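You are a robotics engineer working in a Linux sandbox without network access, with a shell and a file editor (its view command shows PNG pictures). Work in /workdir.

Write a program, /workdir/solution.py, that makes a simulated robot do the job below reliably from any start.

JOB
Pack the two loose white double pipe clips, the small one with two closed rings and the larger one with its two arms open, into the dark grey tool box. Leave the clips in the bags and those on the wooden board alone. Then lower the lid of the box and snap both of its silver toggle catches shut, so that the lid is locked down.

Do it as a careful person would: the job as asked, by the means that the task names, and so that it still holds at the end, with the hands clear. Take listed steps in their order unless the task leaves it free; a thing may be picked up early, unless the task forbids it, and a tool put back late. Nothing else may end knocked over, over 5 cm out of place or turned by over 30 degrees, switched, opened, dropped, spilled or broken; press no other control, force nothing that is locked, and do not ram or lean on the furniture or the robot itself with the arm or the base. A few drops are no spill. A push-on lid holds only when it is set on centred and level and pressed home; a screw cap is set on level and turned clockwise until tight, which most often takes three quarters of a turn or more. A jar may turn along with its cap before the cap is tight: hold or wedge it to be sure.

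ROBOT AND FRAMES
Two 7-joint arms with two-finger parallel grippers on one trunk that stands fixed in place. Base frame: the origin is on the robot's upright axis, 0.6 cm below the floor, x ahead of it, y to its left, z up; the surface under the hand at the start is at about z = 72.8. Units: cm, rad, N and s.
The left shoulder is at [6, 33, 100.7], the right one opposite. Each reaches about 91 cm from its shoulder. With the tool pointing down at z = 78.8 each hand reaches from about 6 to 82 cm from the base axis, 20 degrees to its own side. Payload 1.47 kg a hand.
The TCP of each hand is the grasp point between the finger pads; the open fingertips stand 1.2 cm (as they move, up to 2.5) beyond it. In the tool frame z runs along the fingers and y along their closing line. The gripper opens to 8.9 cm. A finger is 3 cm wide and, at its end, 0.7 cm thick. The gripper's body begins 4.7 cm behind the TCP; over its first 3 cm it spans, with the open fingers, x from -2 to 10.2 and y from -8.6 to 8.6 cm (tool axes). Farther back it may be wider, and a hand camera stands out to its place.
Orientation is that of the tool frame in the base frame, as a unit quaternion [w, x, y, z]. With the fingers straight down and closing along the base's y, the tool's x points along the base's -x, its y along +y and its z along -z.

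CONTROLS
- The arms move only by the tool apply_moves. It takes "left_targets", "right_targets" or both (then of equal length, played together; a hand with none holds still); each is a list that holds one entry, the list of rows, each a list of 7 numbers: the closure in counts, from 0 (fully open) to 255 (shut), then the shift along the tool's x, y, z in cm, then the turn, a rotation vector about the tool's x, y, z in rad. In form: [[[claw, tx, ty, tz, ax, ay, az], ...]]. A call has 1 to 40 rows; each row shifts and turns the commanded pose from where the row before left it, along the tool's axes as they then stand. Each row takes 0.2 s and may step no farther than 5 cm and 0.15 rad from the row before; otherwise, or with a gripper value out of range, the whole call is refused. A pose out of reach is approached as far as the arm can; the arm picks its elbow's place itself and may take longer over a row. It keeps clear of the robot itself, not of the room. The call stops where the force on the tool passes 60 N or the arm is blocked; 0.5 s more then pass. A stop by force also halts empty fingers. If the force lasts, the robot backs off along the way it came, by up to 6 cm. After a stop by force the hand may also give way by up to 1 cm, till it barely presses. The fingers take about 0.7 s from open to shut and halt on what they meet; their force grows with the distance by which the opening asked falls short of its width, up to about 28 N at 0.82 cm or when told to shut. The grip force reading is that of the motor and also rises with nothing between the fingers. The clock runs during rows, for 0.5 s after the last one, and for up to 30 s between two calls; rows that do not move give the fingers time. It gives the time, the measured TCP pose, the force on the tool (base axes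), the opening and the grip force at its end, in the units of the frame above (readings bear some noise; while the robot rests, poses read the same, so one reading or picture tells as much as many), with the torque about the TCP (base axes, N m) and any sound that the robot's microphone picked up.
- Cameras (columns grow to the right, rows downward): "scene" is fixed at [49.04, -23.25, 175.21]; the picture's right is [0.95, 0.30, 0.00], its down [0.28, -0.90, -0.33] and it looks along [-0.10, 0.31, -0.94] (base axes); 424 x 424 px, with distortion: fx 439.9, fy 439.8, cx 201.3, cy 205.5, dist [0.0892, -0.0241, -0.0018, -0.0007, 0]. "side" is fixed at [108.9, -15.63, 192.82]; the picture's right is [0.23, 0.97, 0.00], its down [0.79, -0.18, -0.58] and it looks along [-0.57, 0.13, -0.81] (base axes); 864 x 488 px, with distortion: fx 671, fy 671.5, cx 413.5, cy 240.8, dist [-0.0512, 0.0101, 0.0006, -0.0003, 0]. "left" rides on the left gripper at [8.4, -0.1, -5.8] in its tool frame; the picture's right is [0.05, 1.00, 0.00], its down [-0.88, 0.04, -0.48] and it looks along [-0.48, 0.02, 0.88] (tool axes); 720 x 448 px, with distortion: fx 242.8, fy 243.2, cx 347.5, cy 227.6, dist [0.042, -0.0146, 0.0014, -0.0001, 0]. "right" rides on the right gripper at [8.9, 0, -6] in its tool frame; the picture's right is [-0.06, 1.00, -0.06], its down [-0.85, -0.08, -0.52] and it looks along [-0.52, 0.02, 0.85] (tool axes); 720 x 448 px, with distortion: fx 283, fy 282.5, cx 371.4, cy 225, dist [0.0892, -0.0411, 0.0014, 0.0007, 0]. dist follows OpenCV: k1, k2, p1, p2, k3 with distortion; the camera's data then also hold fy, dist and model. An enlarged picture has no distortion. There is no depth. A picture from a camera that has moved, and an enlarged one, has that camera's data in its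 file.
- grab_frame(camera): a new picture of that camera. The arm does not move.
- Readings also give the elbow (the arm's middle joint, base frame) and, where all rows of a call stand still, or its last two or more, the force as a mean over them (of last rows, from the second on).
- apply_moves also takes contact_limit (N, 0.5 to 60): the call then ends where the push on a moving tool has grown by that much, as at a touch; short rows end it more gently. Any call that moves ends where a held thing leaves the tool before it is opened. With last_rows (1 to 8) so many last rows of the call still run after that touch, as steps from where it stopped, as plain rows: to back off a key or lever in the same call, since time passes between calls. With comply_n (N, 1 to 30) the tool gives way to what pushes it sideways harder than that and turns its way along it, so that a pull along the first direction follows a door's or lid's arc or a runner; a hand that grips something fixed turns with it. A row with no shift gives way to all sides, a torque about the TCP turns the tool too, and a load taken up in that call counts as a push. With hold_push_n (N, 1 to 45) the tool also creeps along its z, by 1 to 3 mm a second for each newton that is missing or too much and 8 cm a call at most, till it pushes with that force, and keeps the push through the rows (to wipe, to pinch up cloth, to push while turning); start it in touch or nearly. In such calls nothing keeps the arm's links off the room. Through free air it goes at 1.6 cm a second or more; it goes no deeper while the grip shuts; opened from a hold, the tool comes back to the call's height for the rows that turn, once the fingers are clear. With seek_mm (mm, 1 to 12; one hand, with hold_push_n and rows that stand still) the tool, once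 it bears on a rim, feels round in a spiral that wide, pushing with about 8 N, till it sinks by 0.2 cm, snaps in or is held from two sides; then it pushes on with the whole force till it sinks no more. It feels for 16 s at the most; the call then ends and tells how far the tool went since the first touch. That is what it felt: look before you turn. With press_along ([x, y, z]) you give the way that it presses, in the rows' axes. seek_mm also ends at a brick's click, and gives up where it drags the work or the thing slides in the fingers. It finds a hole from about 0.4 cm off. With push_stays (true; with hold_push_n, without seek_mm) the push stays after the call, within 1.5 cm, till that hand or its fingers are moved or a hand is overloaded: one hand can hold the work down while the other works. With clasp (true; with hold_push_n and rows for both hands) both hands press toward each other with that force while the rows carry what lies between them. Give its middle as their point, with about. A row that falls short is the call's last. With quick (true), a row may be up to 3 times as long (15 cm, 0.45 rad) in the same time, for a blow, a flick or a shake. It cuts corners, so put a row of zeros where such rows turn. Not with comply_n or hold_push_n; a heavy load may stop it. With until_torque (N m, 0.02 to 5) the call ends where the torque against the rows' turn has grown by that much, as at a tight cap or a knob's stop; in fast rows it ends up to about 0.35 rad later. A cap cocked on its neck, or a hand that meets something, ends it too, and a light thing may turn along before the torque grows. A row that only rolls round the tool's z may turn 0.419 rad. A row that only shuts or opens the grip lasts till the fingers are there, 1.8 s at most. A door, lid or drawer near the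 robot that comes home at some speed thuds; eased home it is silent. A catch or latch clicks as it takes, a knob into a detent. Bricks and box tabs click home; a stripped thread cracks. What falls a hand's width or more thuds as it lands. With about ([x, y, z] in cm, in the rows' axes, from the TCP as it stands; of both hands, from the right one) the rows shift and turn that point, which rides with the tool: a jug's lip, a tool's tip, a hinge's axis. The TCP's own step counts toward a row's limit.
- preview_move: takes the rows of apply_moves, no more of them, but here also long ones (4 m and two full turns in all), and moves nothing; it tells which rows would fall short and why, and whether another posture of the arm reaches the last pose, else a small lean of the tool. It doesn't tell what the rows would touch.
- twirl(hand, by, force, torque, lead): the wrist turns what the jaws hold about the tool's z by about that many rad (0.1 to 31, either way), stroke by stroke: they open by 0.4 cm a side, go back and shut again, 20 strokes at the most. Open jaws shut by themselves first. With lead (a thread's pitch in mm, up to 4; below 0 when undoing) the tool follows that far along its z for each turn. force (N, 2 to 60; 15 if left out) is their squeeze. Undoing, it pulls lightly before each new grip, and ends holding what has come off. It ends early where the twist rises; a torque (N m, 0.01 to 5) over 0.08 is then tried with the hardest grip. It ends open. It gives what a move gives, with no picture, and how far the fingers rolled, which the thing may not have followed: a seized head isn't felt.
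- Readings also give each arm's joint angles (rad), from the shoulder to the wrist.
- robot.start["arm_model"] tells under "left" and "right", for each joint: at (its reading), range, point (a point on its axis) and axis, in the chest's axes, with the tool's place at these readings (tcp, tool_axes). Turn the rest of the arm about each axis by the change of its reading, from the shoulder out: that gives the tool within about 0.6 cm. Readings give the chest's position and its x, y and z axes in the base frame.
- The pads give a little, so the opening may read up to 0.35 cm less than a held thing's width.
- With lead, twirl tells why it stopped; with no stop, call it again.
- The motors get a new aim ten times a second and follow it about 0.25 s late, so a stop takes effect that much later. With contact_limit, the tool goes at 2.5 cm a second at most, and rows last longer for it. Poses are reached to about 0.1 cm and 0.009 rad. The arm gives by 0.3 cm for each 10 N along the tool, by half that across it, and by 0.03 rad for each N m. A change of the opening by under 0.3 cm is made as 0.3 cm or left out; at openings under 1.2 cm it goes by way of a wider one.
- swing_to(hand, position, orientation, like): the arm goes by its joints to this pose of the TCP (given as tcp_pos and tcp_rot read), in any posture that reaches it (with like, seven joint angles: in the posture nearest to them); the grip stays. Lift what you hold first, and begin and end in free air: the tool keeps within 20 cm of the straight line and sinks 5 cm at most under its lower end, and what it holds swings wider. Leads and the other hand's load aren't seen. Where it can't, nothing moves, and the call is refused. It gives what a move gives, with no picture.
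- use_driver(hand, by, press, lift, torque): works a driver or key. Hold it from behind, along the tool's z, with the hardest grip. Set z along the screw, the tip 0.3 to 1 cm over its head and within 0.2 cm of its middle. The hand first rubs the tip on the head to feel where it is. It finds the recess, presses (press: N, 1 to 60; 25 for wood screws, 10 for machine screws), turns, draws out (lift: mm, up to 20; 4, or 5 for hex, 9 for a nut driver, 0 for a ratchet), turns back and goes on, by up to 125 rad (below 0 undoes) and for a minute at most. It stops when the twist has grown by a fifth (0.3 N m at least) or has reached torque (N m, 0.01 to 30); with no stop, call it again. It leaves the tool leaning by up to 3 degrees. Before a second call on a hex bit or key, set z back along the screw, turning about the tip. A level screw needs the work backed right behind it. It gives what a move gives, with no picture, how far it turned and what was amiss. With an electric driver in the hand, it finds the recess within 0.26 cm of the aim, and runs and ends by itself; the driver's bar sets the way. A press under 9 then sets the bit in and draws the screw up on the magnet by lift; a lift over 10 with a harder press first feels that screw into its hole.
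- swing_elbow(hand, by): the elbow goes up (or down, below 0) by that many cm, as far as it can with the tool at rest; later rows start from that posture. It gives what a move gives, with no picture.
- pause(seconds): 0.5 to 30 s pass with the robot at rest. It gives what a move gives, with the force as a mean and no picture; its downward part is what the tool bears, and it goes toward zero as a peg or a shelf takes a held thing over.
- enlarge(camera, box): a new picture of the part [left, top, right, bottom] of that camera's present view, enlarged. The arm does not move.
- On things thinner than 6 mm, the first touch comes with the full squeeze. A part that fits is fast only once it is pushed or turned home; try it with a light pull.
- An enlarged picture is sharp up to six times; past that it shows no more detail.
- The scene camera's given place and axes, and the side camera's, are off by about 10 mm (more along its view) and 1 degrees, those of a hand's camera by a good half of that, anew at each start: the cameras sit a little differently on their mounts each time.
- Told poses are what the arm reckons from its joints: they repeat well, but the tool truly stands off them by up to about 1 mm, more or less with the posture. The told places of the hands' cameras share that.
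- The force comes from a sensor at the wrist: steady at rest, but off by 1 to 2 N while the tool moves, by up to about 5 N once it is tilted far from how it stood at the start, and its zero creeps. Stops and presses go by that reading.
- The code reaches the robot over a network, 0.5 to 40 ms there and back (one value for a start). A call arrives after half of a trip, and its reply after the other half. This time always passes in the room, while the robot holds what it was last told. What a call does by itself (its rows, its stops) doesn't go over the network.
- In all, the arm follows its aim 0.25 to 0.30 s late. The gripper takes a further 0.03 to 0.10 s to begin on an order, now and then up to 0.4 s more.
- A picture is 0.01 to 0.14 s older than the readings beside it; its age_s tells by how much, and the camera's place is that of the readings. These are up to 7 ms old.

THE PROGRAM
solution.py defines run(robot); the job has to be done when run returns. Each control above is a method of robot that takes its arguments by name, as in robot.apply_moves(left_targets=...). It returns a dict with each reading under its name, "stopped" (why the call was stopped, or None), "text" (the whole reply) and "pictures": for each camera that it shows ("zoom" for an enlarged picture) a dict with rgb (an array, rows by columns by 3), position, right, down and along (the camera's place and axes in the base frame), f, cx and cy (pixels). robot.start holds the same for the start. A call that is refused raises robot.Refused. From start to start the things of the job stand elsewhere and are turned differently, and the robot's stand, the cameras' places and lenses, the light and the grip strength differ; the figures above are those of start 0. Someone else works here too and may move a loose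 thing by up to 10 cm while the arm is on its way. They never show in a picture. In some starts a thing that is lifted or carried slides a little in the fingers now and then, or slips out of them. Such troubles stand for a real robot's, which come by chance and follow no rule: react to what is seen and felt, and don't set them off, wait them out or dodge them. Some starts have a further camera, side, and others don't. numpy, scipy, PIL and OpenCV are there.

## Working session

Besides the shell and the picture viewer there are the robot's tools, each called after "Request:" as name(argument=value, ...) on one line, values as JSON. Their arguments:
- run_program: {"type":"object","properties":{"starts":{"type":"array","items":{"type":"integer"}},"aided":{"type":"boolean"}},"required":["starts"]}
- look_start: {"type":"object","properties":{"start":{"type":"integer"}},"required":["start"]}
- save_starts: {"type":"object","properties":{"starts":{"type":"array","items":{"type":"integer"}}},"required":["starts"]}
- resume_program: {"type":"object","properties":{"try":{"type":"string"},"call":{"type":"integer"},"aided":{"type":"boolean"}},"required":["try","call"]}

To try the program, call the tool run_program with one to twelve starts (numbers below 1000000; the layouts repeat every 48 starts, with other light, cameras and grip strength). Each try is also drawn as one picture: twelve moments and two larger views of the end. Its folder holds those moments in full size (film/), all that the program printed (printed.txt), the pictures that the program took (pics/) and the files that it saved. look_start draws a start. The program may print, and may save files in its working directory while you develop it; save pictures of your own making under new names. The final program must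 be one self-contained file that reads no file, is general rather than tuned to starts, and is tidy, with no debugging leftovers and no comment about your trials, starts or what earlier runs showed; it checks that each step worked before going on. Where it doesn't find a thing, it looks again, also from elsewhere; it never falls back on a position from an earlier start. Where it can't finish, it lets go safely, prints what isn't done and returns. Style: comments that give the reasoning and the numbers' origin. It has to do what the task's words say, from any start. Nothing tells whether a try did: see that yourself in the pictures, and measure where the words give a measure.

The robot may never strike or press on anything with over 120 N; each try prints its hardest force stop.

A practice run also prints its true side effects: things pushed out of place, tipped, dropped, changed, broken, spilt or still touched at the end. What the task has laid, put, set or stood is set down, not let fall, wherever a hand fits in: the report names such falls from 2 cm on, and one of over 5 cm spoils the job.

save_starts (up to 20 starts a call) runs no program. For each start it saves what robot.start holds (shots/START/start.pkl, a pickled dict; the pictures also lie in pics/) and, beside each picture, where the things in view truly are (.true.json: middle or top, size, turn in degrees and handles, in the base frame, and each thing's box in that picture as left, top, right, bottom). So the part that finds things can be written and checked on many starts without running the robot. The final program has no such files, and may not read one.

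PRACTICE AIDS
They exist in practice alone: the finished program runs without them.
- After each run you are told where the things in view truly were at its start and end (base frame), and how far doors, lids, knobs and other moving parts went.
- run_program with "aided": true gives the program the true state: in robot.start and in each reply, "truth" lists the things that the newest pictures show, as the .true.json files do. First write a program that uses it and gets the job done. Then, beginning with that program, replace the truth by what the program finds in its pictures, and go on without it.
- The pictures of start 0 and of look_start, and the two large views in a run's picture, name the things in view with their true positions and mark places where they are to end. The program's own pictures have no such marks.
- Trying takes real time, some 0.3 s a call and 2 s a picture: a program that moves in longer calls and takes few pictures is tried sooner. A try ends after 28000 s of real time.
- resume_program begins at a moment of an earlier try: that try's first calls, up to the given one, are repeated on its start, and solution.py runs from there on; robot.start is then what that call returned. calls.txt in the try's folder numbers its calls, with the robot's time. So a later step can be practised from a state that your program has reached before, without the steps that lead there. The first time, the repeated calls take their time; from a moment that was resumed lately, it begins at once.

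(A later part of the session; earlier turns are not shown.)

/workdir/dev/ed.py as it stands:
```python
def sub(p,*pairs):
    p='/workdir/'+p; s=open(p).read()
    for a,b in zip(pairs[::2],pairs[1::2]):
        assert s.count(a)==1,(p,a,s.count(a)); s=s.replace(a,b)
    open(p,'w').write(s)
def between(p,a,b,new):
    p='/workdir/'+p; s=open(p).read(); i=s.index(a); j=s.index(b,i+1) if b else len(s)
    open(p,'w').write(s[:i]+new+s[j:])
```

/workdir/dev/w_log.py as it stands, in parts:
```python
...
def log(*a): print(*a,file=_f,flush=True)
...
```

```bash
cd /workdir && cat src/20_camera.py src/30_box.py src/40_clips.py
```

```text
# --------------------------------------------------------------------------- cameras

class Camera:
    """A hand's camera: its told place on the tool, and the error of that place as far as it is known."""

    def __init__(self, picture, pose):
        p, R = pose
        self.offset = R.T @ (np.array(picture["position"]) - p)
        self.axes = R.T @ np.column_stack([picture["right"], picture["down"], picture["along"]])
        self.f, self.centre = picture["f"], np.array([picture["cx"], picture["cy"]])
        self.size = np.array(picture["rgb"].shape[1::-1])
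        # The fingers fill the bottom of the picture, so the free view's middle lies above the picture's.
        self.sight = frame(self.axes[:, 2] - 0.15 * self.axes[:, 1], np.array([1.0, 0.0, 0.0]))
        self.error = np.zeros(6)    # a shift and a turn, in the camera's axes


class View:
    """An enlarged (hence undistorted) picture of a hand's camera."""

    def __init__(self, picture, camera, hidden_by=()):
        self.rgb, self.camera = np.ascontiguousarray(picture["rgb"]), camera
        self.f, self.centre = picture["f"], np.array([picture["cx"], picture["cy"]])
        self.told = (np.array(picture["position"], float),
                     np.column_stack([picture["right"], picture["down"], picture["along"]]))
        self.place(camera.error)
        # The robot's own parts, as balls, are masked out.
        self.free = np.ones(self.rgb.shape[:2], np.uint8)
        for ball in hidden_by:
            depth = (ball[:3] - self.eye) @ self.axes[:, 2]
            if depth > ball[3] + 0.5:
                radius = self.f * (ball[3] + 0.3) * np.linalg.norm(ball[:3] - self.eye) / depth ** 2
                cv2.circle(self.free, self.project(ball[:3]).astype(int).tolist(), int(radius), 0, -1)

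    def place(self, error):
        eye, axes = self.told
        self.eye, self.axes = eye + axes @ error[:3], axes @ turn(error[3:])

    def project(self, points):
        local = (points - self.eye) @ self.axes
        return np.clip(self.centre + self.f * local[..., :2] / np.maximum(local[..., 2:], 1e-3), -3e4, 3e4)

    def sample(self, image, pixels):
        """The image's values at a two-dimensional array of pixels; zero outside."""
        return cv2.remap(image, pixels.astype(np.float32), None, cv2.INTER_LINEAR)

    def colours(self, points):
        """The colours at a grid of points, and which of them are in sight."""
        pixels = self.project(points)
        return self.sample(self.rgb, pixels), self.sample(self.free * 255, pixels) == 255


def level_grid(xs, ys, z, cell):
    """Points on a level plane; rows run along y and columns along x."""
    x, y = np.meshgrid(np.arange(*xs, cell), np.arange(*ys, cell))
    return np.dstack([x, y, np.full(x.shape, z)])


def landmarks(view):
    """Distinct spots, as directions in the camera's axes with their descriptors.

    They are taken from the picture as it would look straight down, where the table's grain is alike in all views.
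    """
    cell = 1 / 300    # about one pixel of the unenlarged camera
    rays = level_grid((-1, 1), (-1.5, 1.5), -1.0, cell)
    rgb, seen = view.colours(view.eye + rays)
    grey = cv2.createCLAHE(2.5, (8, 8)).apply(cv2.cvtColor(rgb, cv2.COLOR_RGB2GRAY))
    sift = cv2.SIFT_create(2500, contrastThreshold=0.012, enable_precise_upscale=True)
    spots = {spot.pt: spot.size for spot in sift.detect(grey, cv2.erode(seen.astype(np.uint8), np.ones((11, 11))))}
    spots, descriptors = sift.compute(grey, [cv2.KeyPoint(x, y, size, 0) for (x, y), size in spots.items()])
    if len(spots) < 2:
        return np.zeros((2, 3)), np.zeros((2, 128), np.float32)
    return (rays[0, 0] + np.array([(*spot.pt, 0) for spot in spots]) * cell) @ view.axes, descriptors


def calibrate(views, touched=None):
    """Correct the cameras' places until the rays to matching spots meet. Returns the table's height, or None."""
    cameras = list(dict.fromkeys(view.camera for view in views))
    spots = [landmarks(view) for view in views]
    pairs, rays = [], []
    for i, j in itertools.combinations(range(len(views)), 2):
        if np.linalg.norm(views[i].eye - views[j].eye) > 8:    # a shorter base tells too little depth
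            for best, second in cv2.BFMatcher().knnMatch(spots[i][1], spots[j][1], k=2):
                if best.distance < 0.75 * second.distance:
                    pairs.append((i, j))
                    rays.append((unit(spots[i][0][best.queryIdx]), unit(spots[j][0][best.trainIdx])))
    if len(pairs) < 100:
        return None
    pairs, rays = np.array(pairs), np.array(rays)

    def meet(errors):
        """For each pair of rays: by how many mrad they miss each other, and the height where they pass."""
        for view in views:
            view.place(errors.reshape(-1, 6)[cameras.index(view.camera)])
        eyes = np.array([view.eye for view in views])[pairs]
        ways = np.einsum("nkij,nkj->nki", np.array([view.axes for view in views])[pairs], rays)
        base, normal = eyes[:, 1] - eyes[:, 0], np.cross(ways[:, 0], ways[:, 1])
        planes = np.cross(base[:, None], ways)
        miss = 1e3 * np.sum(base * normal, axis=1) / np.sqrt(np.sum(planes ** 2, axis=(1, 2)))
        distance = np.sum(planes[:, 1] * normal, axis=1) / np.sum(normal ** 2, axis=1)
        return miss, eyes[:, 0, 2] + distance * ways[:, 0, 2]

    def misfit(errors):
        miss, heights = meet(errors)
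        # The cameras' error along their view shows only weakly in the pictures; a touched height settles it.
        off_level = 0 if on_table is None or touched is None else heights[on_table].mean() - touched
        return np.r_[miss / np.sqrt(1 + np.abs(miss) / (limit / 4)), 2 * errors / spread, 300 * off_level]

    spread = np.tile([0.5, 0.5, 0.7, 0.01, 0.01, 0.01], len(cameras))    # the stated error of the cameras' places
    errors, on_table = np.concatenate([camera.error for camera in cameras]), None
    for limit in (50, 10, 3, 3):    # false matches are weeded out as the fit tightens; a pixel is about 3 mrad
        miss, heights = meet(errors)
        good = np.abs(miss) < limit
        pairs, rays = pairs[good], rays[good]
        if limit < 10:
            # The table is the level at which most spots lie, within the arms' working range.
            near = np.abs(heights[good, None] - np.arange(50, 105, 0.1)) < 0.3
            on_table = near[:, near.sum(axis=0).argmax()]
            if on_table.sum() < 30:
                return None
        errors = least_squares(misfit, errors, x_scale=spread).x
    for camera, error in zip(cameras, errors.reshape(-1, 6)):
        camera.error = error
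    return float(np.median(meet(errors)[1][on_table]))


# --------------------------------------------------------------------------- the tool box
LID_OPEN = np.radians(105)    # the lid's and the levers' end stops, from pictures of the box
LEVER_OPEN = np.radians(80)
LID_DOWN = 0.3    # below this angle no finger fits under the lid, and what is left is done by pressing
BOX_LIKELY, BOX_CERTAIN = 0.55, 0.7    # shares of the model's edges that show: a true fit has about 0.85


class Box:
    """The box's shape. Its proportions were measured in close pictures; length and height vary apart.

    Its axes: along (the length), back (toward the hinge) and up. The lid's: lengthwise, out (from the hinge
    to its front edge) and top (out of its outer face). A side is +1 or -1, along the length.
    """

    def __init__(self, values, table):
        self.values, self.table = np.array(values, float), table
        x, y, yaw, self.length, self.height, self.lid = self.values
        self.foot = np.array([x, y, table])
        self.back, self.along = heading(yaw), heading(yaw - np.pi / 2)
        self.axes = np.column_stack([self.along, self.back, UP])
        self.half_width, self.lid_width, self.lid_height = 0.26 * self.length, 0.525 * self.length, 0.435 * self.height
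        self.hinge = self.at(0, 0.265 * self.length, self.height)
        self.floor = table + 0.42
        self.lever_length, self.lever_width = 0.41 * self.height, 0.085 * self.length

    def at(self, along, back, up):
        return self.foot + self.axes @ (along, back, up)

    def with_lid(self, angle):
        return Box([*self.values[:5], angle], self.table)

    @property
    def lid_axes(self):
        cos, sin = np.cos(self.lid), np.sin(self.lid)
        return np.column_stack([-self.along, UP * sin - self.back * cos, UP * cos + self.back * sin])

    def pivot(self, side):
        return self.at(side * 0.28 * self.length, -0.266 * self.length, 0.792 * self.height)

    def lever(self, angle):
        """The direction of a catch's lever, which stands upright when shut."""
        return UP * np.cos(angle) - self.back * np.sin(angle)

    def body_block(self):
        half = self.length / 2
        return block(self.foot, self.axes, (-half, half), (-self.half_width, self.half_width), (0, self.height - 0.1))

    def lid_block(self):
        half = self.length / 2
        return block(self.hinge, self.lid_axes, (-half, half), (0.01 * half, self.lid_width), (0, self.lid_height))

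    def lid_blocks(self):
        """The lid with its carrying handle, and the lip and the two keepers on its front."""
        length, origin, axes = self.length, self.hinge, self.lid_axes
        front = (self.lid_width, 0.545 * length), (-0.11 * self.height, 0.2 * self.height)
        return [self.lid_block(), block(origin, axes, (-0.33 * length, 0.33 * length), *front),
                block(origin, axes, (-0.21 * length, 0.21 * length), (0.23 * length, 0.3 * length),
                      (self.lid_height, self.lid_height + 3.5))]

    def lever_block(self, side):
        """All the room that a catch's lever may take, wherever it stands."""
        half, reach = self.lever_width / 2, self.lever_length + 0.2
        return block(self.pivot(side), self.axes, (-half, half), (-reach, 0), (-0.3, reach))

    def blocks(self, hollow=False):
        body = [self.body_block()]
        if hollow:
            long, wide, high = np.array([-1, 1]) * self.length / 2, np.array([-1, 1]) * self.half_width, (0, self.height)
            body = [block(self.foot, self.axes, (end, end * 0.97), wide, high) for end in long]
            body += [block(self.foot, self.axes, long, (side, side * 0.94), high) for side in wide]
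        return body + self.lid_blocks() + [self.lever_block(-1), self.lever_block(1)]

    def covers(self, point):
        along, back, _ = (point - self.foot) @ self.axes
        return abs(along) < self.length / 2 and abs(back) < self.half_width

    def edges(self):
        """Pieces of the straight edges as pairs of points: a quarter each for bottom, rim, lid's rim and top.

        In pictures open rims show 0.7 % of the length inside the outline, the rounded bottom and top 1.2 %.
        """
        pieces, marks = [], (np.linspace(-0.88, 0.88, 7), np.linspace(-0.78, 0.78, 4))
        wall = 0.007 if self.lid > LID_DOWN else 0
        for (middle, axes, half), rim in ((self.body_block(), 1), (self.lid_block(), -1)):
            for level, side in itertools.product((-1, 1), repeat=2):
                inset = self.length * np.array((wall, wall, 0) if level == rim else (0.012, 0.012, 0.005))
                ends = [[(t, side, level) for t in pair] for pair in zip(marks[0], marks[0][1:])]
                ends += [[(side, t, level) for t in pair] for pair in zip(marks[1], marks[1][1:])]
                pieces.append(middle + np.array(ends) * (half - inset) @ axes.T)
        return np.vstack(pieces)


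def hidden(points, eye, blocks, inset=0.3):
    """Which points lie behind one of the blocks (made smaller by the inset), as seen from the eye."""
    behind = np.zeros(points.shape[:-1], bool)
    for middle, axes, half in blocks:
        start, way = (eye - middle) @ axes, (points - eye) @ axes + 1e-9
        bounds = np.stack([(inset - half - start) / way, (half - inset - start) / way])
        enter, leave = bounds.min(axis=0).max(axis=-1), bounds.max(axis=0).min(axis=-1)
        behind |= (enter < leave) & (enter < 1) & (leave > 0)
    return behind


def rim_candidates(views, table):
    """Places where the open box may stand: rectangles at rim height that are dark inside on all four sides."""
    cell, found = 0.5, []
    for height in (11.0, 12.7, 14.4):
        grid = level_grid((-15, 125), (-60, 80), table + height, cell)
        total, count = np.full(grid.shape[:2], 0.1 * np.log(100)), np.full(grid.shape[:2], 0.1)
        for view in views:
            rgb, seen = view.colours(grid)
            total += seen * np.log(np.clip(rgb.max(axis=2), 0, 110) + 15.0)
            count += seen
        size = len(grid)
        for degrees in range(0, 180, 3):
            spin = cv2.getRotationMatrix2D((size / 2, size / 2), degrees, 1)
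            light, sighted = (cv2.warpAffine(part.astype(np.float32), spin, (size, size))
                              for part in (total / count, count > 0.6 * len(views)))
            for length in np.arange(32, 51, 2.0):
                spans, score = (0.52 * length / cell, length / cell), sighted
                for axis, band in ((1, (3, int(spans[1]))), (0, (int(spans[0]), 3))):
                    mean = cv2.blur(light, band)
                    step = np.roll(mean, -2, axis) - np.roll(mean, 2, axis)
                    for side in (-1, 1):
                        score = score * np.maximum(side * np.roll(step, -side * round(spans[1 - axis] / 2), axis), 0)
                row, column = np.unravel_index(score.argmax(), score.shape)
                x, y = grid[0, 0, :2] + cell * cv2.invertAffineTransform(spin) @ (column, row, 1)
                found.append((score.max(), x, y, np.radians(degrees), length, height))
    kept = []
    for _, *place in sorted(found, reverse=True):
        if all(np.hypot(place[0] - other[0], place[1] - other[1]) > 4 for other in kept):
            kept.append(place)
    return kept[:3]


def edge_marks(box, view, reach):
    """Where the picture has the box's edges, sought within reach (cm) of where the model has them.

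    Gives the numbers of the pieces in sight, their normals and places along these in pixels, and their contrast.
    """
    pieces = box.edges()
    ends = view.project(pieces)
    depth = (pieces.mean(axis=1) - view.eye) @ view.axes[:, 2]
    tangent = ends[:, 1] - ends[:, 0]
    # The lid's rounded top edges show only on its outline, where the sight line goes on past them.
    sighted = pieces.copy()
    sighted[-len(pieces) // 4:] += 0.1 * (pieces[-len(pieces) // 4:] - view.eye)
    seen = (view.sample(view.free, ends).all(axis=1) & (depth > 8) & (np.linalg.norm(tangent, axis=1) > 5)
            & ~hidden(sighted, view.eye, (box.body_block(), box.lid_block()), 0.015 * box.length).any(axis=1))
    if box.lid < LID_DOWN:    # catches, keepers and lip break up the shut box's front edges
        seen &= (pieces.mean(axis=1) - box.foot) @ box.back > -0.9 * box.half_width
    if not seen.any():
        return np.zeros(0, int), np.zeros((0, 2)), np.zeros(0), np.zeros(0)
    ends, tangent, pixels_per_cm = ends[seen], tangent[seen], view.f / depth[seen]
    normal = tangent[:, ::-1] * (1, -1) / np.linalg.norm(tangent, axis=1, keepdims=True)
    offsets = np.arange(-reach - 0.3, reach + 0.31, 0.05)
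    pixels = (ends[:, None, None, 0] + np.linspace(0, 1, 12)[:, None, None] * tangent[:, None, None]
              + offsets[:, None] * (normal * pixels_per_cm[:, None])[:, None, None])
    profile = view.sample(view.rgb, pixels.reshape(-1, len(offsets), 2)).reshape(*pixels.shape[:3], 3).mean(axis=1)
    # The root evens out the contrast of dark and of bright edges.
    profile = cv2.GaussianBlur(np.sqrt(profile), (9, 1), 1.5)
    slope = np.linalg.norm(profile[:, 8:-4] - profile[:, 4:-8], axis=2)
    slope *= view.sample(view.free, pixels[:, 6, 12:]) * view.sample(view.free, pixels[:, 6, :-12])
    best = (slope * np.exp(-(offsets[6:-6] / reach) ** 2)).argmax(axis=1)
    places = np.sum(ends.mean(axis=1) * normal, axis=1) + offsets[6:-6][best] * pixels_per_cm
    return np.flatnonzero(seen), normal, places, slope[np.arange(len(best)), best]


def fit_box(box, views, leeway, reaches=(2.5, 1.6, 1.0, 0.6, 0.6)):
    """Draw the model's edges onto the pictures'; leeway says how far each value may be off.

    Returns the box and the share of its edges in sight that the pictures bear out.
    """
    first, leeway = box.values, np.array(leeway)

    def misses(steps):
        middles = Box(first + steps * leeway, box.table).edges().mean(axis=1)
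        return np.concatenate([(np.sum(view.project(middles[numbers]) * normal, axis=1) - places)
                               * ((middles[numbers] - view.eye) @ view.axes[:, 2]) / view.f
                               for view, (numbers, normal, places, _) in zip(views, marks)])

    steps = np.zeros(6)
    for reach in reaches:
        marks = [edge_marks(box, view, reach) for view in views]
        weight = np.clip(np.concatenate([mark[3] for mark in marks]) / 1.5, 0, 1)    # the wood's grain gives about 0.4
        if len(weight) < 8:
            return box, 0.0
        cap = reach / 3    # a mark that is farther off than this is likely another thing's edge
        steps = least_squares(lambda s: np.r_[weight * cap * np.arctan(misses(s) / cap), 0.05 * s], steps, max_nfev=8).x
        box = Box(first + steps * leeway, box.table)
    return box, float(np.mean(weight * (np.abs(misses(steps)) < 0.3)))


def find_open_box(views, table):
    """The best fit among the likely places, with the hinge on either long side and the lid more or less open."""
    fits = [fit_box(Box([x, y, yaw + flip, length + 1.5, height, lid], table), views, (2, 2, 0.1, 3, 2, 0.1))
            for x, y, yaw, length, height in rim_candidates(views, table)
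            for flip in (0, np.pi) for lid in LID_OPEN - np.radians([0, 12, 24, 36])]
    return max(fits, key=lambda fit: fit[1])


def refit_box(box, views, search):
    """Fit a box of known size anew: as it was, and with search also at other lid angles and up to 12 cm away."""
    def fit_from(place, lid):
        lid, play = (0, 0.001) if lid < LID_DOWN else (lid, 0.15)
        return fit_box(Box([*(box.values[:3] + place), box.length, box.height, lid], box.table), views,
                       (2, 2, 0.1, 0.01, 0.01, play))

    here = [(0, 0, 0)]
    around = [(x, y, yaw) for x in range(-12, 13, 4) for y in range(-12, 13, 4) for yaw in (-0.5, -0.25, 0, 0.25, 0.5)
              if np.hypot(x, y) < 13]
    best = fit_from(here[0], box.lid)
    for places, lids in ((here, np.linspace(0, LID_OPEN, 11)), (around, [box.lid]), (around, {0} - {round(box.lid, 2)})):
        if search and best[1] < BOX_CERTAIN:
            best = max([best] + [fit_from(place, lid) for place in places for lid in lids], key=lambda fit: fit[1])
    return best


# --------------------------------------------------------------------------- the clips
# Outlines traced from close pictures, in hundredths of the clip's length; "half" is mirrored to the other side.
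# "lengths" spans the sizes in cm, with a margin. "grips" are the places along the clip where the pads bear
# with their faces: between the small clip's rings, a pad's edges would wedge in.
CLIPS = {
    "small": dict(half=[(0, -22), (51, -22), (51, -13), (45, 10), (50, 12), (48, 17), (41, 19), (30, 23), (20, 20),
                        (14, 11), (13, 0), (6, -10), (0, -10)],
                  pockets=[[(9, -18), (45, -18), (43, -4), (30, -8), (17, -3), (9, -12)]],
                  holes=[(30, 7, 11)], arms=[], lengths=(5.3, 7.4), grips=(-30, 30)),
    "large": dict(half=[(0, -21), (50, -21), (50, -11), (45, 16), (40, 17), (39, 0), (30, -9), (20, -9), (10, 2),
                        (12, 20), (7, 20), (5, 3), (0, 3)],
                  pockets=[], holes=[], lengths=(5.7, 7.9), grips=(0,),
                  arms=[[(-43, 17), (-51, 25), (-54, 35), (-53, 44), (-48, 51)],
                        [(42, 17), (46, 25), (46, 35), (41, 45), (33, 50)]]),
}
CLIP_THICKNESS = 0.23    # of the length
CLIP_WIDTH = 0.43
ATTITUDES = ("flat", "flipped", "upright")


def silhouette(kind, attitude):
    """A clip as seen from above, 100 pixels long and with a rim of background, and the pixel of its middle."""
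    shape, middle = CLIPS[kind], np.array([70, 70])
    image = np.zeros((141, 141), np.float32)
    if attitude == "upright":
        image[59:82, 20:121] = 1
    else:
        cv2.fillPoly(image, [shape["half"] + middle], 1)
        for pocket in shape["pockets"]:
            cv2.fillPoly(image, [pocket + middle], 0.65)
        for x, y, radius in shape["holes"]:
            cv2.circle(image, (x, y) + middle, radius, 0, -1)
        image = np.maximum(image, image[:, ::-1])
        for arm in shape["arms"]:
            cv2.polylines(image, [arm * np.array((-1 if attitude == "flipped" else 1, 1)) + middle], False, 1, 5)
    x, y, width, height = cv2.boundingRect(np.uint8(image > 0))
    return image[y - 11:y + height + 11, x - 11:x + width + 11], middle - (x - 11, y - 11)


class Clip:
    """A sighting of a clip. Its axes: along its length, and across, from its foot to its rings or arms."""

    def __init__(self, kind, attitude, middle, yaw, length, likeness, contrast):
        self.kind, self.attitude, self.middle, self.length = kind, attitude, middle, length
        self.along, self.across = heading(yaw), heading(yaw + np.pi / 2)
        self.likeness, self.contrast = likeness, contrast
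        # Loose clips lie on dark wood. Film or the pale board behind a clip makes its ground over half as light.
        self.score = likeness * np.interp(contrast, [0.45, 0.65], [0.5, 1])


def match_clips(view, kind, around, radius, fine, attitudes):
    """The best places for a clip within the radius around a point of the surface that it lies on, best first."""
    cell, step, sizes = (0.1, 5, 7) if fine else (0.25, 10, 3)
    grid = around + level_grid((-radius - 5, radius + 5), (-radius - 5, radius + 5), 1.3, cell)
    rgb, seen = view.colours(grid)
    white, size, found = rgb.min(axis=2).astype(np.float32), len(grid), []    # wood has next to no blue
    patterns = []
    for attitude, length in itertools.product(attitudes, np.linspace(*CLIPS[kind]["lengths"], 2 * sizes + 1)[1::2]):
        if attitude != "flipped" or CLIPS[kind]["arms"]:
            (image, middle), scale = silhouette(kind, attitude), length / 100 / cell
            image = cv2.resize(image, None, fx=scale, fy=scale, interpolation=cv2.INTER_AREA)
            patterns.append((attitude, length, image, (middle + 0.5) * scale - 0.5))
    for degrees in range(0, 360, step):
        spin = cv2.getRotationMatrix2D((size / 2, size / 2), degrees, 1)
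        spun = cv2.warpAffine(white, spin, (size, size))
        for attitude, length, image, middle in patterns:
            _, likeness, _, (x, y) = cv2.minMaxLoc(cv2.matchTemplate(spun, image, cv2.TM_CCOEFF_NORMED))
            patch = spun[y:y + image.shape[0], x:x + image.shape[1]]
            contrast = 1 - (np.median(patch[image < 0.1]) + 1) / (np.median(patch[image > 0.8]) + 1)
            place = grid[0, 0, :2] + cell * cv2.invertAffineTransform(spin) @ (*(middle + (x, y)), 1)
            found.append(Clip(kind, attitude, np.r_[place, around[2]], np.radians(degrees), length, likeness, contrast))
    return best_apart(found)


def best_apart(clips):
    kept = []
    for clip in sorted(clips, key=lambda clip: -clip.score):
        if all(np.linalg.norm(clip.middle - other.middle) > 4 for other in kept):
            kept.append(clip)
    return kept


def free_ground(view, clip):
    """A function that gives, for points, how far they are from anything else that lies on the table near the clip."""
    cell = 0.2
    grid = clip.middle + level_grid((-14, 14), (-14, 14), 1.0, cell)
    rgb, seen = view.colours(grid)
    red, blue = (cv2.blur(rgb[..., channel].astype(np.float32), (3, 3)) for channel in (0, 2))
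    wood = seen & (blue < 0.62 * red)
    # The pale floor beyond the table's edge is no obstacle: it lies outside the hull of the wood.
    table = np.zeros(wood.shape, np.uint8)
    if wood.any():
        cv2.fillConvexPoly(table, cv2.convexHull(cv2.findNonZero(np.uint8(wood))), 1)
    along, across = ((grid - clip.middle) @ axis / clip.length for axis in (clip.along, clip.across))
    itself = (np.abs(along) < 0.66) & (across > -0.32) & (across < (0.62 if CLIPS[clip.kind]["arms"] else 0.33))
    things = seen & ~wood & (blue > 70) & ~itself & (cv2.erode(table, np.ones((5, 5))) > 0)
    things = cv2.morphologyEx(np.uint8(things), cv2.MORPH_OPEN, np.ones((3, 3)))
    distance = np.minimum(cell * cv2.distanceTransform(1 - things, cv2.DIST_L2, 5), 20)

    def gap(points):
        columns, rows = np.clip(np.rint((points[:, :2] - grid[0, 0, :2]) / cell).astype(int), 0, len(grid) - 1).T
        return distance[rows, columns]

    return gap
```

```bash
cd /workdir && cat dev/w_log.py dev/lg.sh dev/build.py; ls runs; ls src
```

```text
# ======================= development wrapper (not part of the final program)
import pickle,time as _time,inspect as _inspect,traceback as _tb
_f=open('log.txt','w'); _D=[]
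def log(*a): print(*a,file=_f,flush=True)
np.set_printoptions(precision=2,suppress=True,linewidth=220)
class _Proxy:
    def __init__(s,r): s.r=r; s.start=r.start; s.Refused=r.Refused; s.n=0; s.T={}; s.tr(r.start,False)
    def tr(s,rep,show=True):
        o=[]
        for t in rep.get('truth') or []:
            k={'small double pipe clip':'S','large double pipe clip':'L','tool box':'B','tool box lid':'lid','left tool box catch':'cl','right tool box catch':'cr'}.get(t['name'])
            if not k: continue
            v=t.get('now') if k in('lid','cl','cr') else (tuple(t.get('top',t.get('centre'))[:2 if k=='B' else 3]),t.get('yaw'),t.get('tilt') or 0)
            if s.T.get(k)!=v: s.T[k]=v; o.append(f'{k}={v}'.replace('(','').replace(')','').replace(' ',''))
        return ' '.join(o)
    def __getattr__(s,name):
        def call(**kw):
            s.n+=1; who='/'.join([f.function for f in _inspect.stack(0)[1:8] if f.function not in('follow','move','go','attempt','do','run','_run','_run_code','_run_module_code','run_path','w','<genexpr>','<module>')][:3][::-1])
            try: r=getattr(s.r,name)(**kw)
            except s.r.Refused as e: log(s.n,who,'REFUSED',e); raise
            h=next((h for h in('left','right') if h+'_targets' in kw),kw.get('hand'))
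            if h: log(s.n,f"t{r['time']:.0f}",who,h[0].upper(),len(kw.get(h+'_targets',[[]])[0]),np.array(r[h+'_tcp_pos']),'F',np.round(r[h+'_force'],1),'op',r[h+'_opening'],('STOP:'+r['stopped'].split(': ',1)[-1][:32]) if r['stopped'] else '',('HEARD:'+str(r['heard'])) if r.get('heard') else '',' | '.join(l for l in r['text'].splitlines() if any(w in l for w in ('short','reach','itself')))[:200],s.tr(r))
            else: log(s.n,who,kw.get('camera'),s.tr(r))
            return r
        return call
def _wrap(owner,name,fmt):
    g=globals() if owner is None else None; f=g[name] if g else getattr(owner,name)
    def w(*a,**k):
        t=_time.process_time(); r=f(*a,**k); m=fmt(r,*a,**k)
        if m is not None: log('   >',name,m,f'({_time.process_time()-t:.1f}s)')
        return r
    if g: g[name]=w
    else: setattr(owner,name,w)
_bx=lambda r,*a,**k:f'{r[0].values*[1,1,57.3,1,1,57.3]} z{r[0].table:.2f} sup {r[1]:.2f}'
_wrap(None,'find_open_box',_bx); _wrap(None,'refit_box',_bx); _wrap(None,'calibrate',lambda r,*a:str(r))
_wrap(None,'match_clips',lambda r,v,k,c,rad,fine,*a:f'{k} {r[0].attitude} {r[0].middle} yaw {np.degrees(bearing(r[0].along)):.0f} len {r[0].length:.1f} like {r[0].likeness:.2f} con {r[0].contrast:.2f}' if fine else None)
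_wrap(Arm,'feel',lambda r,*a,**k:str(r and round(r,2)))
_wrap(Job,'learn_table',lambda r,j,h:_bx((j.box,0)))
_wrap(Job,'approach_clip',lambda r,*a:f'w {r[1].width:.2f} cost {r[1].cost:.2f} z {r[1].holding[1][:,2]} x {r[1].holding[1][:,0]}')
_wrap(Job,'approach_catch',lambda r,j,*a:f'z {r[0].pose[1][:,2]@j.box.axes} holder {(r[2][0]-j.box.foot)@j.box.axes/j.box.length} z {r[2][1][:,2]@j.box.axes}')
def _keep(r,j,arm,*a):
    _D.append(dict(n=j.robot.n,hand=arm.hand,rgb=cv2.imencode('.png',r.rgb)[1],free=np.packbits(r.free),f=r.f,centre=r.centre,told=r.told,error=r.camera.error.copy(),T=dict(j.robot.T),box=j.box and (j.box.values,j.box.table),who=[f.function for f in _inspect.stack(0)[2:7]]))
_wrap(Job,'picture',_keep)
_run=run; _print=print
def print(*a,**k):
    _print(*a,**k)
    if 'file' not in k: _print('## ',*a,file=_f,flush=True)
def run(robot):
    p=_Proxy(robot); log(p.T)
    try: _run(p)
    except Exception: log(_tb.format_exc()); raise
    finally: log('END',p.T,f'cpu {_time.process_time():.0f}'); pickle.dump(_D,open('views.pkl','wb'))
#!/bin/bash
# usage: lg.sh run from-pattern n
awk "/$2/{f=1} f" /workdir/runs/$1/log.txt | grep -v "picture\|approach_catch/grip\|raise_elbow" | sed "${4:-s/ [SL]=[^ ]*//g}" | sed 's/  */ /g; s/\[ /[/g; s/the force on the tool changed by/F/' | cut -c1-170 | head -$3
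import glob,types,sys
def source(extra=()):
    return ''.join(open(f).read() for f in sorted(glob.glob('/workdir/src/*.py'))+list(extra))
def module():
    open('/tmp/sol.py','w').write(source()); sys.path.insert(0,'/tmp'); import sol; return sol
if __name__=='__main__':
    open('/workdir/solution.py','w').write(source(sys.argv[1:]))
003_start0
004_start0
006_start0
006_start30
006_start7
007_start0
007_start5
008_start10
008_start5
009_start0
009_start1
009_start21
009_start25
009_start27
009_start3
009_start34
009_start35
009_start4
009_start6
009_start7
009_start82
010_start0
010_start35
010_start5
011_start0
011_start35
011_start7
012_start7
013_start19
013_start23
013_start27
013_start3
013_start30
013_start34
014_start21
014_start27
014_start3
014_start34
014_start8
015_start3
10_motion.py
20_camera.py
30_box.py
40_clips.py
50_holds.py
60_job.py
```

Request:
run_program(starts=[27,7,19,23,22,16], aided=true)

```text
start 27: the program crashed; ended at 0 s after 3 calls; force stops 0; side effects: none; picture: runs/016_start27/film.png
truly, at the start (base frame, cm): small double pipe clip middle [49.0, -22.7, 78.7], turned 51.0 degrees; tool box top [53.4, 37.4, 78.4], turned -76.0 degrees; large double pipe clip middle [71.5, -25.9, 78.8], turned 80.0 degrees; tool box lid middle [70.6, 41.8, 100.1], turned to 105.0 degrees (shut 0.0, open 105.0); left tool box catch middle [37.3, 45.2, 87.5], turned to 80.0 degrees (shut 0.0, open 80.0); right tool box catch middle [43.1, 22.9, 87.5], turned to 80.0 degrees (shut 0.0, open 80.0)
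truly, at the end (base frame, cm): small double pipe clip middle [49.0, -22.7, 78.7], turned 51.0 degrees; tool box top [53.4, 37.4, 78.4], turned -76.0 degrees; large double pipe clip middle [71.5, -25.9, 78.8], turned 80.0 degrees; tool box lid middle [70.6, 41.8, 100.1], turned to 105.0 degrees (shut 0.0, open 105.0); left tool box catch middle [37.3, 45.2, 87.5], turned to 80.0 degrees (shut 0.0, open 80.0); right tool box catch middle [43.1, 22.9, 87.5], turned to 80.0 degrees (shut 0.0, open 80.0)
truly, parts that move: tool box lid turns from 0 (shut) to 105 (open) degrees: 105 at the start, 105 to 105 on the way, 105 at the end; left tool box catch turns from 0 (shut) to 80 (open) degrees: 80 at the start, 80 to 80 on the way, 80 at the end; right tool box catch turns from 0 (shut) to 80 (open) degrees: 80 at the start, 80 to 80 on the way, 80 at the end
Traceback (most recent call last):
  File "solution.py", line 1608, in run
    try: _run(p)
         ~~~~^^^
  File "solution.py", line 1549, in run
    while steps and job.attempt(*steps[0][1:]):
                    ~~~~~~~~~~~^^^^^^^^^^^^^^^
  File "solution.py", line 1533, in attempt
    step(*arguments)
    ~~~~^^^^^^^^^^^^
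  File "solution.py", line 1181, in survey
    if self.aim(arm, [np.r_[eye, self.start_height + 8]], np.r_[target, self.start_height - 45]):
       ~~~~~~~~^^^^^^^^^^^^^^^^^^^^^^^^^^^^^^^^^^^^^^^^^^^^^^^^^^^^^^^^^^^^^^^^^^^^^^^^^^^^^^^^^
  File "solution.py", line 1139, in aim
    if self.go(arm, (eye - axes @ camera.offset, axes)):
       ~~~~~~~^^^^^^^^^^^^^^^^^^^^^^^^^^^^^^^^^^^^^^^^^
  File "solution.py", line 1112, in go
    path = arm.route(pose, self.obstacles(), then)
  File "solution.py", line 398, in route
    if self.accepts(path, poses_of(then)):
       ~~~~~~~~~~~~^^^^^^^^^^^^^^^^^^^^^^
  File "solution.py", line 408, in accepts
    reply = self.robot.preview_move(**{self.hand + "_targets": [self.rows(poses, [self.asked] * len(poses))]})
  File "solution.py", line 1580, in call
    if h: log(s.n,f"t{r['time']:.0f}",who,h[0].upper(),len(kw.get(h+'_targets',[[]])[0]),np.array(r[h+'_tcp_pos']),'F',np.round(r[h+'_force'],1),'op',r[h+'_opening'],('STOP:'+r['stopped'].split(': ',1)[-1][:32]) if r['stopped'] else '',('HEARD:'+str(r['heard'])) if r.get('heard') else '',' | '.join(l for l in r['text'].splitlines() if any(w in l for w in ('short','reach','itself')))[:200],s.tr(r))
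                      ~^^^^^^^^
KeyError: 'time'

start 7: the program crashed; ended at 1 s after 4 calls; force stops 0; side effects: none; picture: runs/016_start7/film.png
truly, at the start (base frame, cm): small double pipe clip middle [46.7, -33.6, 72.6], turned -91.0 degrees; tool box top [50.2, -5.7, 72.3], turned 66.0 degrees; large double pipe clip middle [61.9, -42.7, 72.7], turned -74.0 degrees; tool box lid middle [35.8, 0.6, 92.1], turned to 105.0 degrees (shut 0.0, open 105.0); left tool box catch middle [57.2, -19.7, 81.0], turned to 80.0 degrees (shut 0.0, open 80.0); right tool box catch middle [65.2, -1.3, 81.0], turned to 80.0 degrees (shut 0.0, open 80.0)
truly, at the end (base frame, cm): small double pipe clip middle [46.7, -33.6, 72.6], turned -91.0 degrees; tool box top [50.2, -5.7, 72.3], turned 66.0 degrees; large double pipe clip middle [61.9, -42.7, 72.7], turned -74.0 degrees; tool box lid middle [35.8, 0.6, 92.1], turned to 105.0 degrees (shut 0.0, open 105.0); left tool box catch middle [57.2, -19.7, 81.0], turned to 80.0 degrees (shut 0.0, open 80.0); right tool box catch middle [65.2, -1.3, 81.0], turned to 80.0 degrees (shut 0.0, open 80.0)
truly, parts that move: tool box lid turns from 0 (shut) to 105 (open) degrees: 105 at the start, 105 to 105 on the way, 105 at the end; left tool box catch turns from 0 (shut) to 80 (open) degrees: 80 at the start, 80 to 80 on the way, 80 at the end; right tool box catch turns from 0 (shut) to 80 (open) degrees: 80 at the start, 80 to 80 on the way, 80 at the end
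Traceback (most recent call last):
  File "solution.py", line 1608, in run
    try: _run(p)
         ~~~~^^^
  File "solution.py", line 1549, in run
    while steps and job.attempt(*steps[0][1:]):
                    ~~~~~~~~~~~^^^^^^^^^^^^^^^
  File "solution.py", line 1533, in attempt
    step(*arguments)
    ~~~~^^^^^^^^^^^^
  File "solution.py", line 1181, in survey
    if self.aim(arm, [np.r_[eye, self.start_height + 8]], np.r_[target, self.start_height - 45]):
       ~~~~~~~~^^^^^^^^^^^^^^^^^^^^^^^^^^^^^^^^^^^^^^^^^^^^^^^^^^^^^^^^^^^^^^^^^^^^^^^^^^^^^^^^^
  File "solution.py", line 1139, in aim
    if self.go(arm, (eye - axes @ camera.offset, axes)):
       ~~~~~~~^^^^^^^^^^^^^^^^^^^^^^^^^^^^^^^^^^^^^^^^^
  File "solution.py", line 1112, in go
    path = arm.route(pose, self.obstacles(), then)
  File "solution.py", line 398, in route
    if self.accepts(path, poses_of(then)):
       ~~~~~~~~~~~~^^^^^^^^^^^^^^^^^^^^^^
  File "solution.py", line 408, in accepts
    reply = self.robot.preview_move(**{self.hand + "_targets": [self.rows(poses, [self.asked] * len(poses))]})
  File "solution.py", line 1580, in call
    if h: log(s.n,f"t{r['time']:.0f}",who,h[0].upper(),len(kw.get(h+'_targets',[[]])[0]),np.array(r[h+'_tcp_pos']),'F',np.round(r[h+'_force'],1),'op',r[h+'_opening'],('STOP:'+r['stopped'].split(': ',1)[-1][:32]) if r['stopped'] else '',('HEARD:'+str(r['heard'])) if r.get('heard') else '',' | '.join(l for l in r['text'].splitlines() if any(w in l for w in ('short','reach','itself')))[:200],s.tr(r))
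                      ~^^^^^^^^
KeyError: 'time'

start 19: the program crashed; ended at 0 s after 3 calls; force stops 0; side effects: none; picture: runs/016_start19/film.png
truly, at the start (base frame, cm): small double pipe clip middle [58.9, -17.2, 71.5], turned -109.0 degrees; tool box top [49.3, 27.9, 71.2], turned -80.0 degrees; large double pipe clip middle [46.6, -31.5, 71.6], turned 64.0 degrees; tool box lid middle [65.5, 30.8, 91.2], turned to 105.0 degrees (shut 0.0, open 105.0); left tool box catch middle [34.9, 36.3, 79.4], turned to 80.0 degrees (shut 0.0, open 80.0); right tool box catch middle [38.7, 15.1, 79.4], turned to 80.0 degrees (shut 0.0, open 80.0)
truly, at the end (base frame, cm): small double pipe clip middle [58.9, -17.2, 71.5], turned -109.0 degrees; tool box top [49.3, 27.9, 71.2], turned -80.0 degrees; large double pipe clip middle [46.6, -31.5, 71.6], turned 64.0 degrees; tool box lid middle [65.5, 30.8, 91.2], turned to 105.0 degrees (shut 0.0, open 105.0); left tool box catch middle [34.9, 36.3, 79.4], turned to 80.0 degrees (shut 0.0, open 80.0); right tool box catch middle [38.7, 15.1, 79.4], turned to 80.0 degrees (shut 0.0, open 80.0)
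truly, parts that move: tool box lid turns from 0 (shut) to 105 (open) degrees: 105 at the start, 105 to 105 on the way, 105 at the end; left tool box catch turns from 0 (shut) to 80 (open) degrees: 80 at the start, 80 to 80 on the way, 80 at the end; right tool box catch turns from 0 (shut) to 80 (open) degrees: 80 at the start, 80 to 80 on the way, 80 at the end
Traceback (most recent call last):
  File "solution.py", line 1608, in run
    try: _run(p)
         ~~~~^^^
  File "solution.py", line 1549, in run
    while steps and job.attempt(*steps[0][1:]):
                    ~~~~~~~~~~~^^^^^^^^^^^^^^^
  File "solution.py", line 1533, in attempt
    step(*arguments)
    ~~~~^^^^^^^^^^^^
  File "solution.py", line 1181, in survey
    if self.aim(arm, [np.r_[eye, self.start_height + 8]], np.r_[target, self.start_height - 45]):
       ~~~~~~~~^^^^^^^^^^^^^^^^^^^^^^^^^^^^^^^^^^^^^^^^^^^^^^^^^^^^^^^^^^^^^^^^^^^^^^^^^^^^^^^^^
  File "solution.py", line 1139, in aim
    if self.go(arm, (eye - axes @ camera.offset, axes)):
       ~~~~~~~^^^^^^^^^^^^^^^^^^^^^^^^^^^^^^^^^^^^^^^^^
  File "solution.py", line 1112, in go
    path = arm.route(pose, self.obstacles(), then)
  File "solution.py", line 398, in route
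    if self.accepts(path, poses_of(then)):
       ~~~~~~~~~~~~^^^^^^^^^^^^^^^^^^^^^^
  File "solution.py", line 408, in accepts
    reply = self.robot.preview_move(**{self.hand + "_targets": [self.rows(poses, [self.asked] * len(poses))]})
  File "solution.py", line 1580, in call
    if h: log(s.n,f"t{r['time']:.0f}",who,h[0].upper(),len(kw.get(h+'_targets',[[]])[0]),np.array(r[h+'_tcp_pos']),'F',np.round(r[h+'_force'],1),'op',r[h+'_opening'],('STOP:'+r['stopped'].split(': ',1)[-1][:32]) if r['stopped'] else '',('HEARD:'+str(r['heard'])) if r.get('heard') else '',' | '.join(l for l in r['text'].splitlines() if any(w in l for w in ('short','reach','itself')))[:200],s.tr(r))
                      ~^^^^^^^^
KeyError: 'time'

start 23: the program crashed; ended at 2 s after 4 calls; force stops 0; side effects: none; picture: runs/016_start23/film.png
truly, at the start (base frame, cm): small double pipe clip middle [44.2, -18.1, 79.8], turned 100.0 degrees; tool box top [49.5, 12.9, 79.5], turned -90.0 degrees; large double pipe clip middle [47.0, -34.0, 79.8], turned 164.0 degrees; tool box lid middle [68.7, 12.8, 103.3], turned to 105.0 degrees (shut 0.0, open 105.0); left tool box catch middle [34.7, 25.4, 89.7], turned to 80.0 degrees (shut 0.0, open 80.0); right tool box catch middle [34.6, 0.5, 89.7], turned to 80.0 degrees (shut 0.0, open 80.0)
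truly, at the end (base frame, cm): small double pipe clip middle [44.2, -18.1, 79.8], turned 100.0 degrees; tool box top [49.5, 12.9, 79.5], turned -90.0 degrees; large double pipe clip middle [47.0, -34.0, 79.8], turned 164.0 degrees; tool box lid middle [68.7, 12.8, 103.3], turned to 105.0 degrees (shut 0.0, open 105.0); left tool box catch middle [34.7, 25.4, 89.7], turned to 80.0 degrees (shut 0.0, open 80.0); right tool box catch middle [34.6, 0.5, 89.7], turned to 80.0 degrees (shut 0.0, open 80.0)
truly, parts that move: tool box lid turns from 0 (shut) to 105 (open) degrees: 105 at the start, 105 to 105 on the way, 105 at the end; left tool box catch turns from 0 (shut) to 80 (open) degrees: 80 at the start, 80 to 80 on the way, 80 at the end; right tool box catch turns from 0 (shut) to 80 (open) degrees: 80 at the start, 80 to 80 on the way, 80 at the end
Traceback (most recent call last):
  File "solution.py", line 1608, in run
    try: _run(p)
         ~~~~^^^
  File "solution.py", line 1549, in run
    while steps and job.attempt(*steps[0][1:]):
                    ~~~~~~~~~~~^^^^^^^^^^^^^^^
  File "solution.py", line 1533, in attempt
    step(*arguments)
    ~~~~^^^^^^^^^^^^
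  File "solution.py", line 1181, in survey
    if self.aim(arm, [np.r_[eye, self.start_height + 8]], np.r_[target, self.start_height - 45]):
       ~~~~~~~~^^^^^^^^^^^^^^^^^^^^^^^^^^^^^^^^^^^^^^^^^^^^^^^^^^^^^^^^^^^^^^^^^^^^^^^^^^^^^^^^^
  File "solution.py", line 1139, in aim
    if self.go(arm, (eye - axes @ camera.offset, axes)):
       ~~~~~~~^^^^^^^^^^^^^^^^^^^^^^^^^^^^^^^^^^^^^^^^^
  File "solution.py", line 1112, in go
    path = arm.route(pose, self.obstacles(), then)
  File "solution.py", line 398, in route
    if self.accepts(path, poses_of(then)):
       ~~~~~~~~~~~~^^^^^^^^^^^^^^^^^^^^^^
  File "solution.py", line 408, in accepts
    reply = self.robot.preview_move(**{self.hand + "_targets": [self.rows(poses, [self.asked] * len(poses))]})
  File "solution.py", line 1580, in call
    if h: log(s.n,f"t{r['time']:.0f}",who,h[0].upper(),len(kw.get(h+'_targets',[[]])[0]),np.array(r[h+'_tcp_pos']),'F',np.round(r[h+'_force'],1),'op',r[h+'_opening'],('STOP:'+r['stopped'].split(': ',1)[-1][:32]) if r['stopped'] else '',('HEARD:'+str(r['heard'])) if r.get('heard') else '',' | '.join(l for l in r['text'].splitlines() if any(w in l for w in ('short','reach','itself')))[:200],s.tr(r))
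                      ~^^^^^^^^
KeyError: 'time'

start 22: the program crashed; ended at 0 s after 3 calls; force stops 0; side effects: none; picture: runs/016_start22/film.png
truly, at the start (base frame, cm): small double pipe clip middle [62.2, -26.9, 80.2], turned 142.0 degrees; tool box top [58.1, 11.9, 79.9], turned -84.0 degrees; large double pipe clip middle [47.6, -31.8, 80.3], turned -155.0 degrees; tool box lid middle [77.2, 13.9, 103.8], turned to 105.0 degrees (shut 0.0, open 105.0); left tool box catch middle [42.2, 22.6, 90.3], turned to 80.0 degrees (shut 0.0, open 80.0); right tool box catch middle [44.7, -1.9, 90.3], turned to 80.0 degrees (shut 0.0, open 80.0)
truly, at the end (base frame, cm): small double pipe clip middle [62.2, -26.9, 80.2], turned 142.0 degrees; tool box top [58.1, 11.9, 79.9], turned -84.0 degrees; large double pipe clip middle [47.6, -31.8, 80.3], turned -155.0 degrees; tool box lid middle [77.2, 13.9, 103.8], turned to 105.0 degrees (shut 0.0, open 105.0); left tool box catch middle [42.2, 22.6, 90.3], turned to 80.0 degrees (shut 0.0, open 80.0); right tool box catch middle [44.7, -1.9, 90.3], turned to 80.0 degrees (shut 0.0, open 80.0)
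truly, parts that move: tool box lid turns from 0 (shut) to 105 (open) degrees: 105 at the start, 105 to 105 on the way, 105 at the end; left tool box catch turns from 0 (shut) to 80 (open) degrees: 80 at the start, 80 to 80 on the way, 80 at the end; right tool box catch turns from 0 (shut) to 80 (open) degrees: 80 at the start, 80 to 80 on the way, 80 at the end
Traceback (most recent call last):
  File "solution.py", line 1608, in run
    try: _run(p)
         ~~~~^^^
  File "solution.py", line 1549, in run
    while steps and job.attempt(*steps[0][1:]):
                    ~~~~~~~~~~~^^^^^^^^^^^^^^^
  File "solution.py", line 1533, in attempt
    step(*arguments)
    ~~~~^^^^^^^^^^^^
  File "solution.py", line 1181, in survey
    if self.aim(arm, [np.r_[eye, self.start_height + 8]], np.r_[target, self.start_height - 45]):
       ~~~~~~~~^^^^^^^^^^^^^^^^^^^^^^^^^^^^^^^^^^^^^^^^^^^^^^^^^^^^^^^^^^^^^^^^^^^^^^^^^^^^^^^^^
  File "solution.py", line 1139, in aim
    if self.go(arm, (eye - axes @ camera.offset, axes)):
       ~~~~~~~^^^^^^^^^^^^^^^^^^^^^^^^^^^^^^^^^^^^^^^^^
  File "solution.py", line 1112, in go
    path = arm.route(pose, self.obstacles(), then)
  File "solution.py", line 398, in route
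    if self.accepts(path, poses_of(then)):
       ~~~~~~~~~~~~^^^^^^^^^^^^^^^^^^^^^^
  File "solution.py", line 408, in accepts
    reply = self.robot.preview_move(**{self.hand + "_targets": [self.rows(poses, [self.asked] * len(poses))]})
  File "solution.py", line 1580, in call
    if h: log(s.n,f"t{r['time']:.0f}",who,h[0].upper(),len(kw.get(h+'_targets',[[]])[0]),np.array(r[h+'_tcp_pos']),'F',np.round(r[h+'_force'],1),'op',r[h+'_opening'],('STOP:'+r['stopped'].split(': ',1)[-1][:32]) if r['stopped'] else '',('HEARD:'+str(r['heard'])) if r.get('heard') else '',' | '.join(l for l in r['text'].splitlines() if any(w in l for w in ('short','reach','itself')))[:200],s.tr(r))
                      ~^^^^^^^^
KeyError: 'time'

start 16: the program crashed; ended at 1 s after 4 calls; force stops 0; side effects: none; picture: runs/016_start16/film.png
truly, at the start (base frame, cm): small double pipe clip middle [50.2, -9.9, 72.0], turned 135.0 degrees; tool box top [59.9, 16.4, 71.6], turned -83.0 degrees; large double pipe clip middle [55.1, -17.2, 72.0], turned -69.0 degrees; tool box lid middle [75.3, 18.3, 90.8], turned to 105.0 degrees (shut 0.0, open 105.0); left tool box catch middle [46.8, 24.9, 79.8], turned to 80.0 degrees (shut 0.0, open 80.0); right tool box catch middle [49.2, 5.0, 79.8], turned to 80.0 degrees (shut 0.0, open 80.0)
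truly, at the end (base frame, cm): small double pipe clip middle [50.2, -9.9, 72.0], turned 135.0 degrees; tool box top [59.9, 16.4, 71.6], turned -83.0 degrees; large double pipe clip middle [55.1, -17.2, 72.0], turned -69.0 degrees; tool box lid middle [75.3, 18.3, 90.8], turned to 105.0 degrees (shut 0.0, open 105.0); left tool box catch middle [46.8, 24.9, 79.8], turned to 80.0 degrees (shut 0.0, open 80.0); right tool box catch middle [49.2, 5.0, 79.8], turned to 80.0 degrees (shut 0.0, open 80.0)
truly, parts that move: tool box lid turns from 0 (shut) to 105 (open) degrees: 105 at the start, 105 to 105 on the way, 105 at the end; left tool box catch turns from 0 (shut) to 80 (open) degrees: 80 at the start, 80 to 80 on the way, 80 at the end; right tool box catch turns from 0 (shut) to 80 (open) degrees: 80 at the start, 80 to 80 on the way, 80 at the end
Traceback (most recent call last):
  File "solution.py", line 1608, in run
    try: _run(p)
         ~~~~^^^
  File "solution.py", line 1549, in run
    while steps and job.attempt(*steps[0][1:]):
                    ~~~~~~~~~~~^^^^^^^^^^^^^^^
  File "solution.py", line 1533, in attempt
    step(*arguments)
    ~~~~^^^^^^^^^^^^
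  File "solution.py", line 1181, in survey
    if self.aim(arm, [np.r_[eye, self.start_height + 8]], np.r_[target, self.start_height - 45]):
       ~~~~~~~~^^^^^^^^^^^^^^^^^^^^^^^^^^^^^^^^^^^^^^^^^^^^^^^^^^^^^^^^^^^^^^^^^^^^^^^^^^^^^^^^^
  File "solution.py", line 1139, in aim
    if self.go(arm, (eye - axes @ camera.offset, axes)):
       ~~~~~~~^^^^^^^^^^^^^^^^^^^^^^^^^^^^^^^^^^^^^^^^^
  File "solution.py", line 1112, in go
    path = arm.route(pose, self.obstacles(), then)
  File "solution.py", line 398, in route
    if self.accepts(path, poses_of(then)):
       ~~~~~~~~~~~~^^^^^^^^^^^^^^^^^^^^^^
  File "solution.py", line 408, in accepts
    reply = self.robot.preview_move(**{self.hand + "_targets": [self.rows(poses, [self.asked] * len(poses))]})
  File "solution.py", line 1580, in call
    if h: log(s.n,f"t{r['time']:.0f}",who,h[0].upper(),len(kw.get(h+'_targets',[[]])[0]),np.array(r[h+'_tcp_pos']),'F',np.round(r[h+'_force'],1),'op',r[h+'_opening'],('STOP:'+r['stopped'].split(': ',1)[-1][:32]) if r['stopped'] else '',('HEARD:'+str(r['heard'])) if r.get('heard') else '',' | '.join(l for l in r['text'].splitlines() if any(w in l for w in ('short','reach','itself')))[:200],s.tr(r))
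                      ~^^^^^^^^
KeyError: 'time'
```

```bash
cd /workdir && python3 - <<'E'
import sys; sys.path.insert(0,'dev')
from ed import sub
sub('dev/w_log.py',"            if h: log(s.n,","""            if name=='preview_move':
                if 'fall short' in r['text']: log(s.n,who,'PREVIEW',h,r['text'][:230].replace('\\n',' '))
            elif h: log(s.n,""")
E
python3 dev/build.py dev/w_log.py; cat runs/016_start7/calls.txt | cut -c1-150; rm -rf runs/016_*
```

```text
1 0.1 s enlarge
2 0.1 s enlarge
3 1.3 s swing_elbow
4 1.4 s preview_move
```

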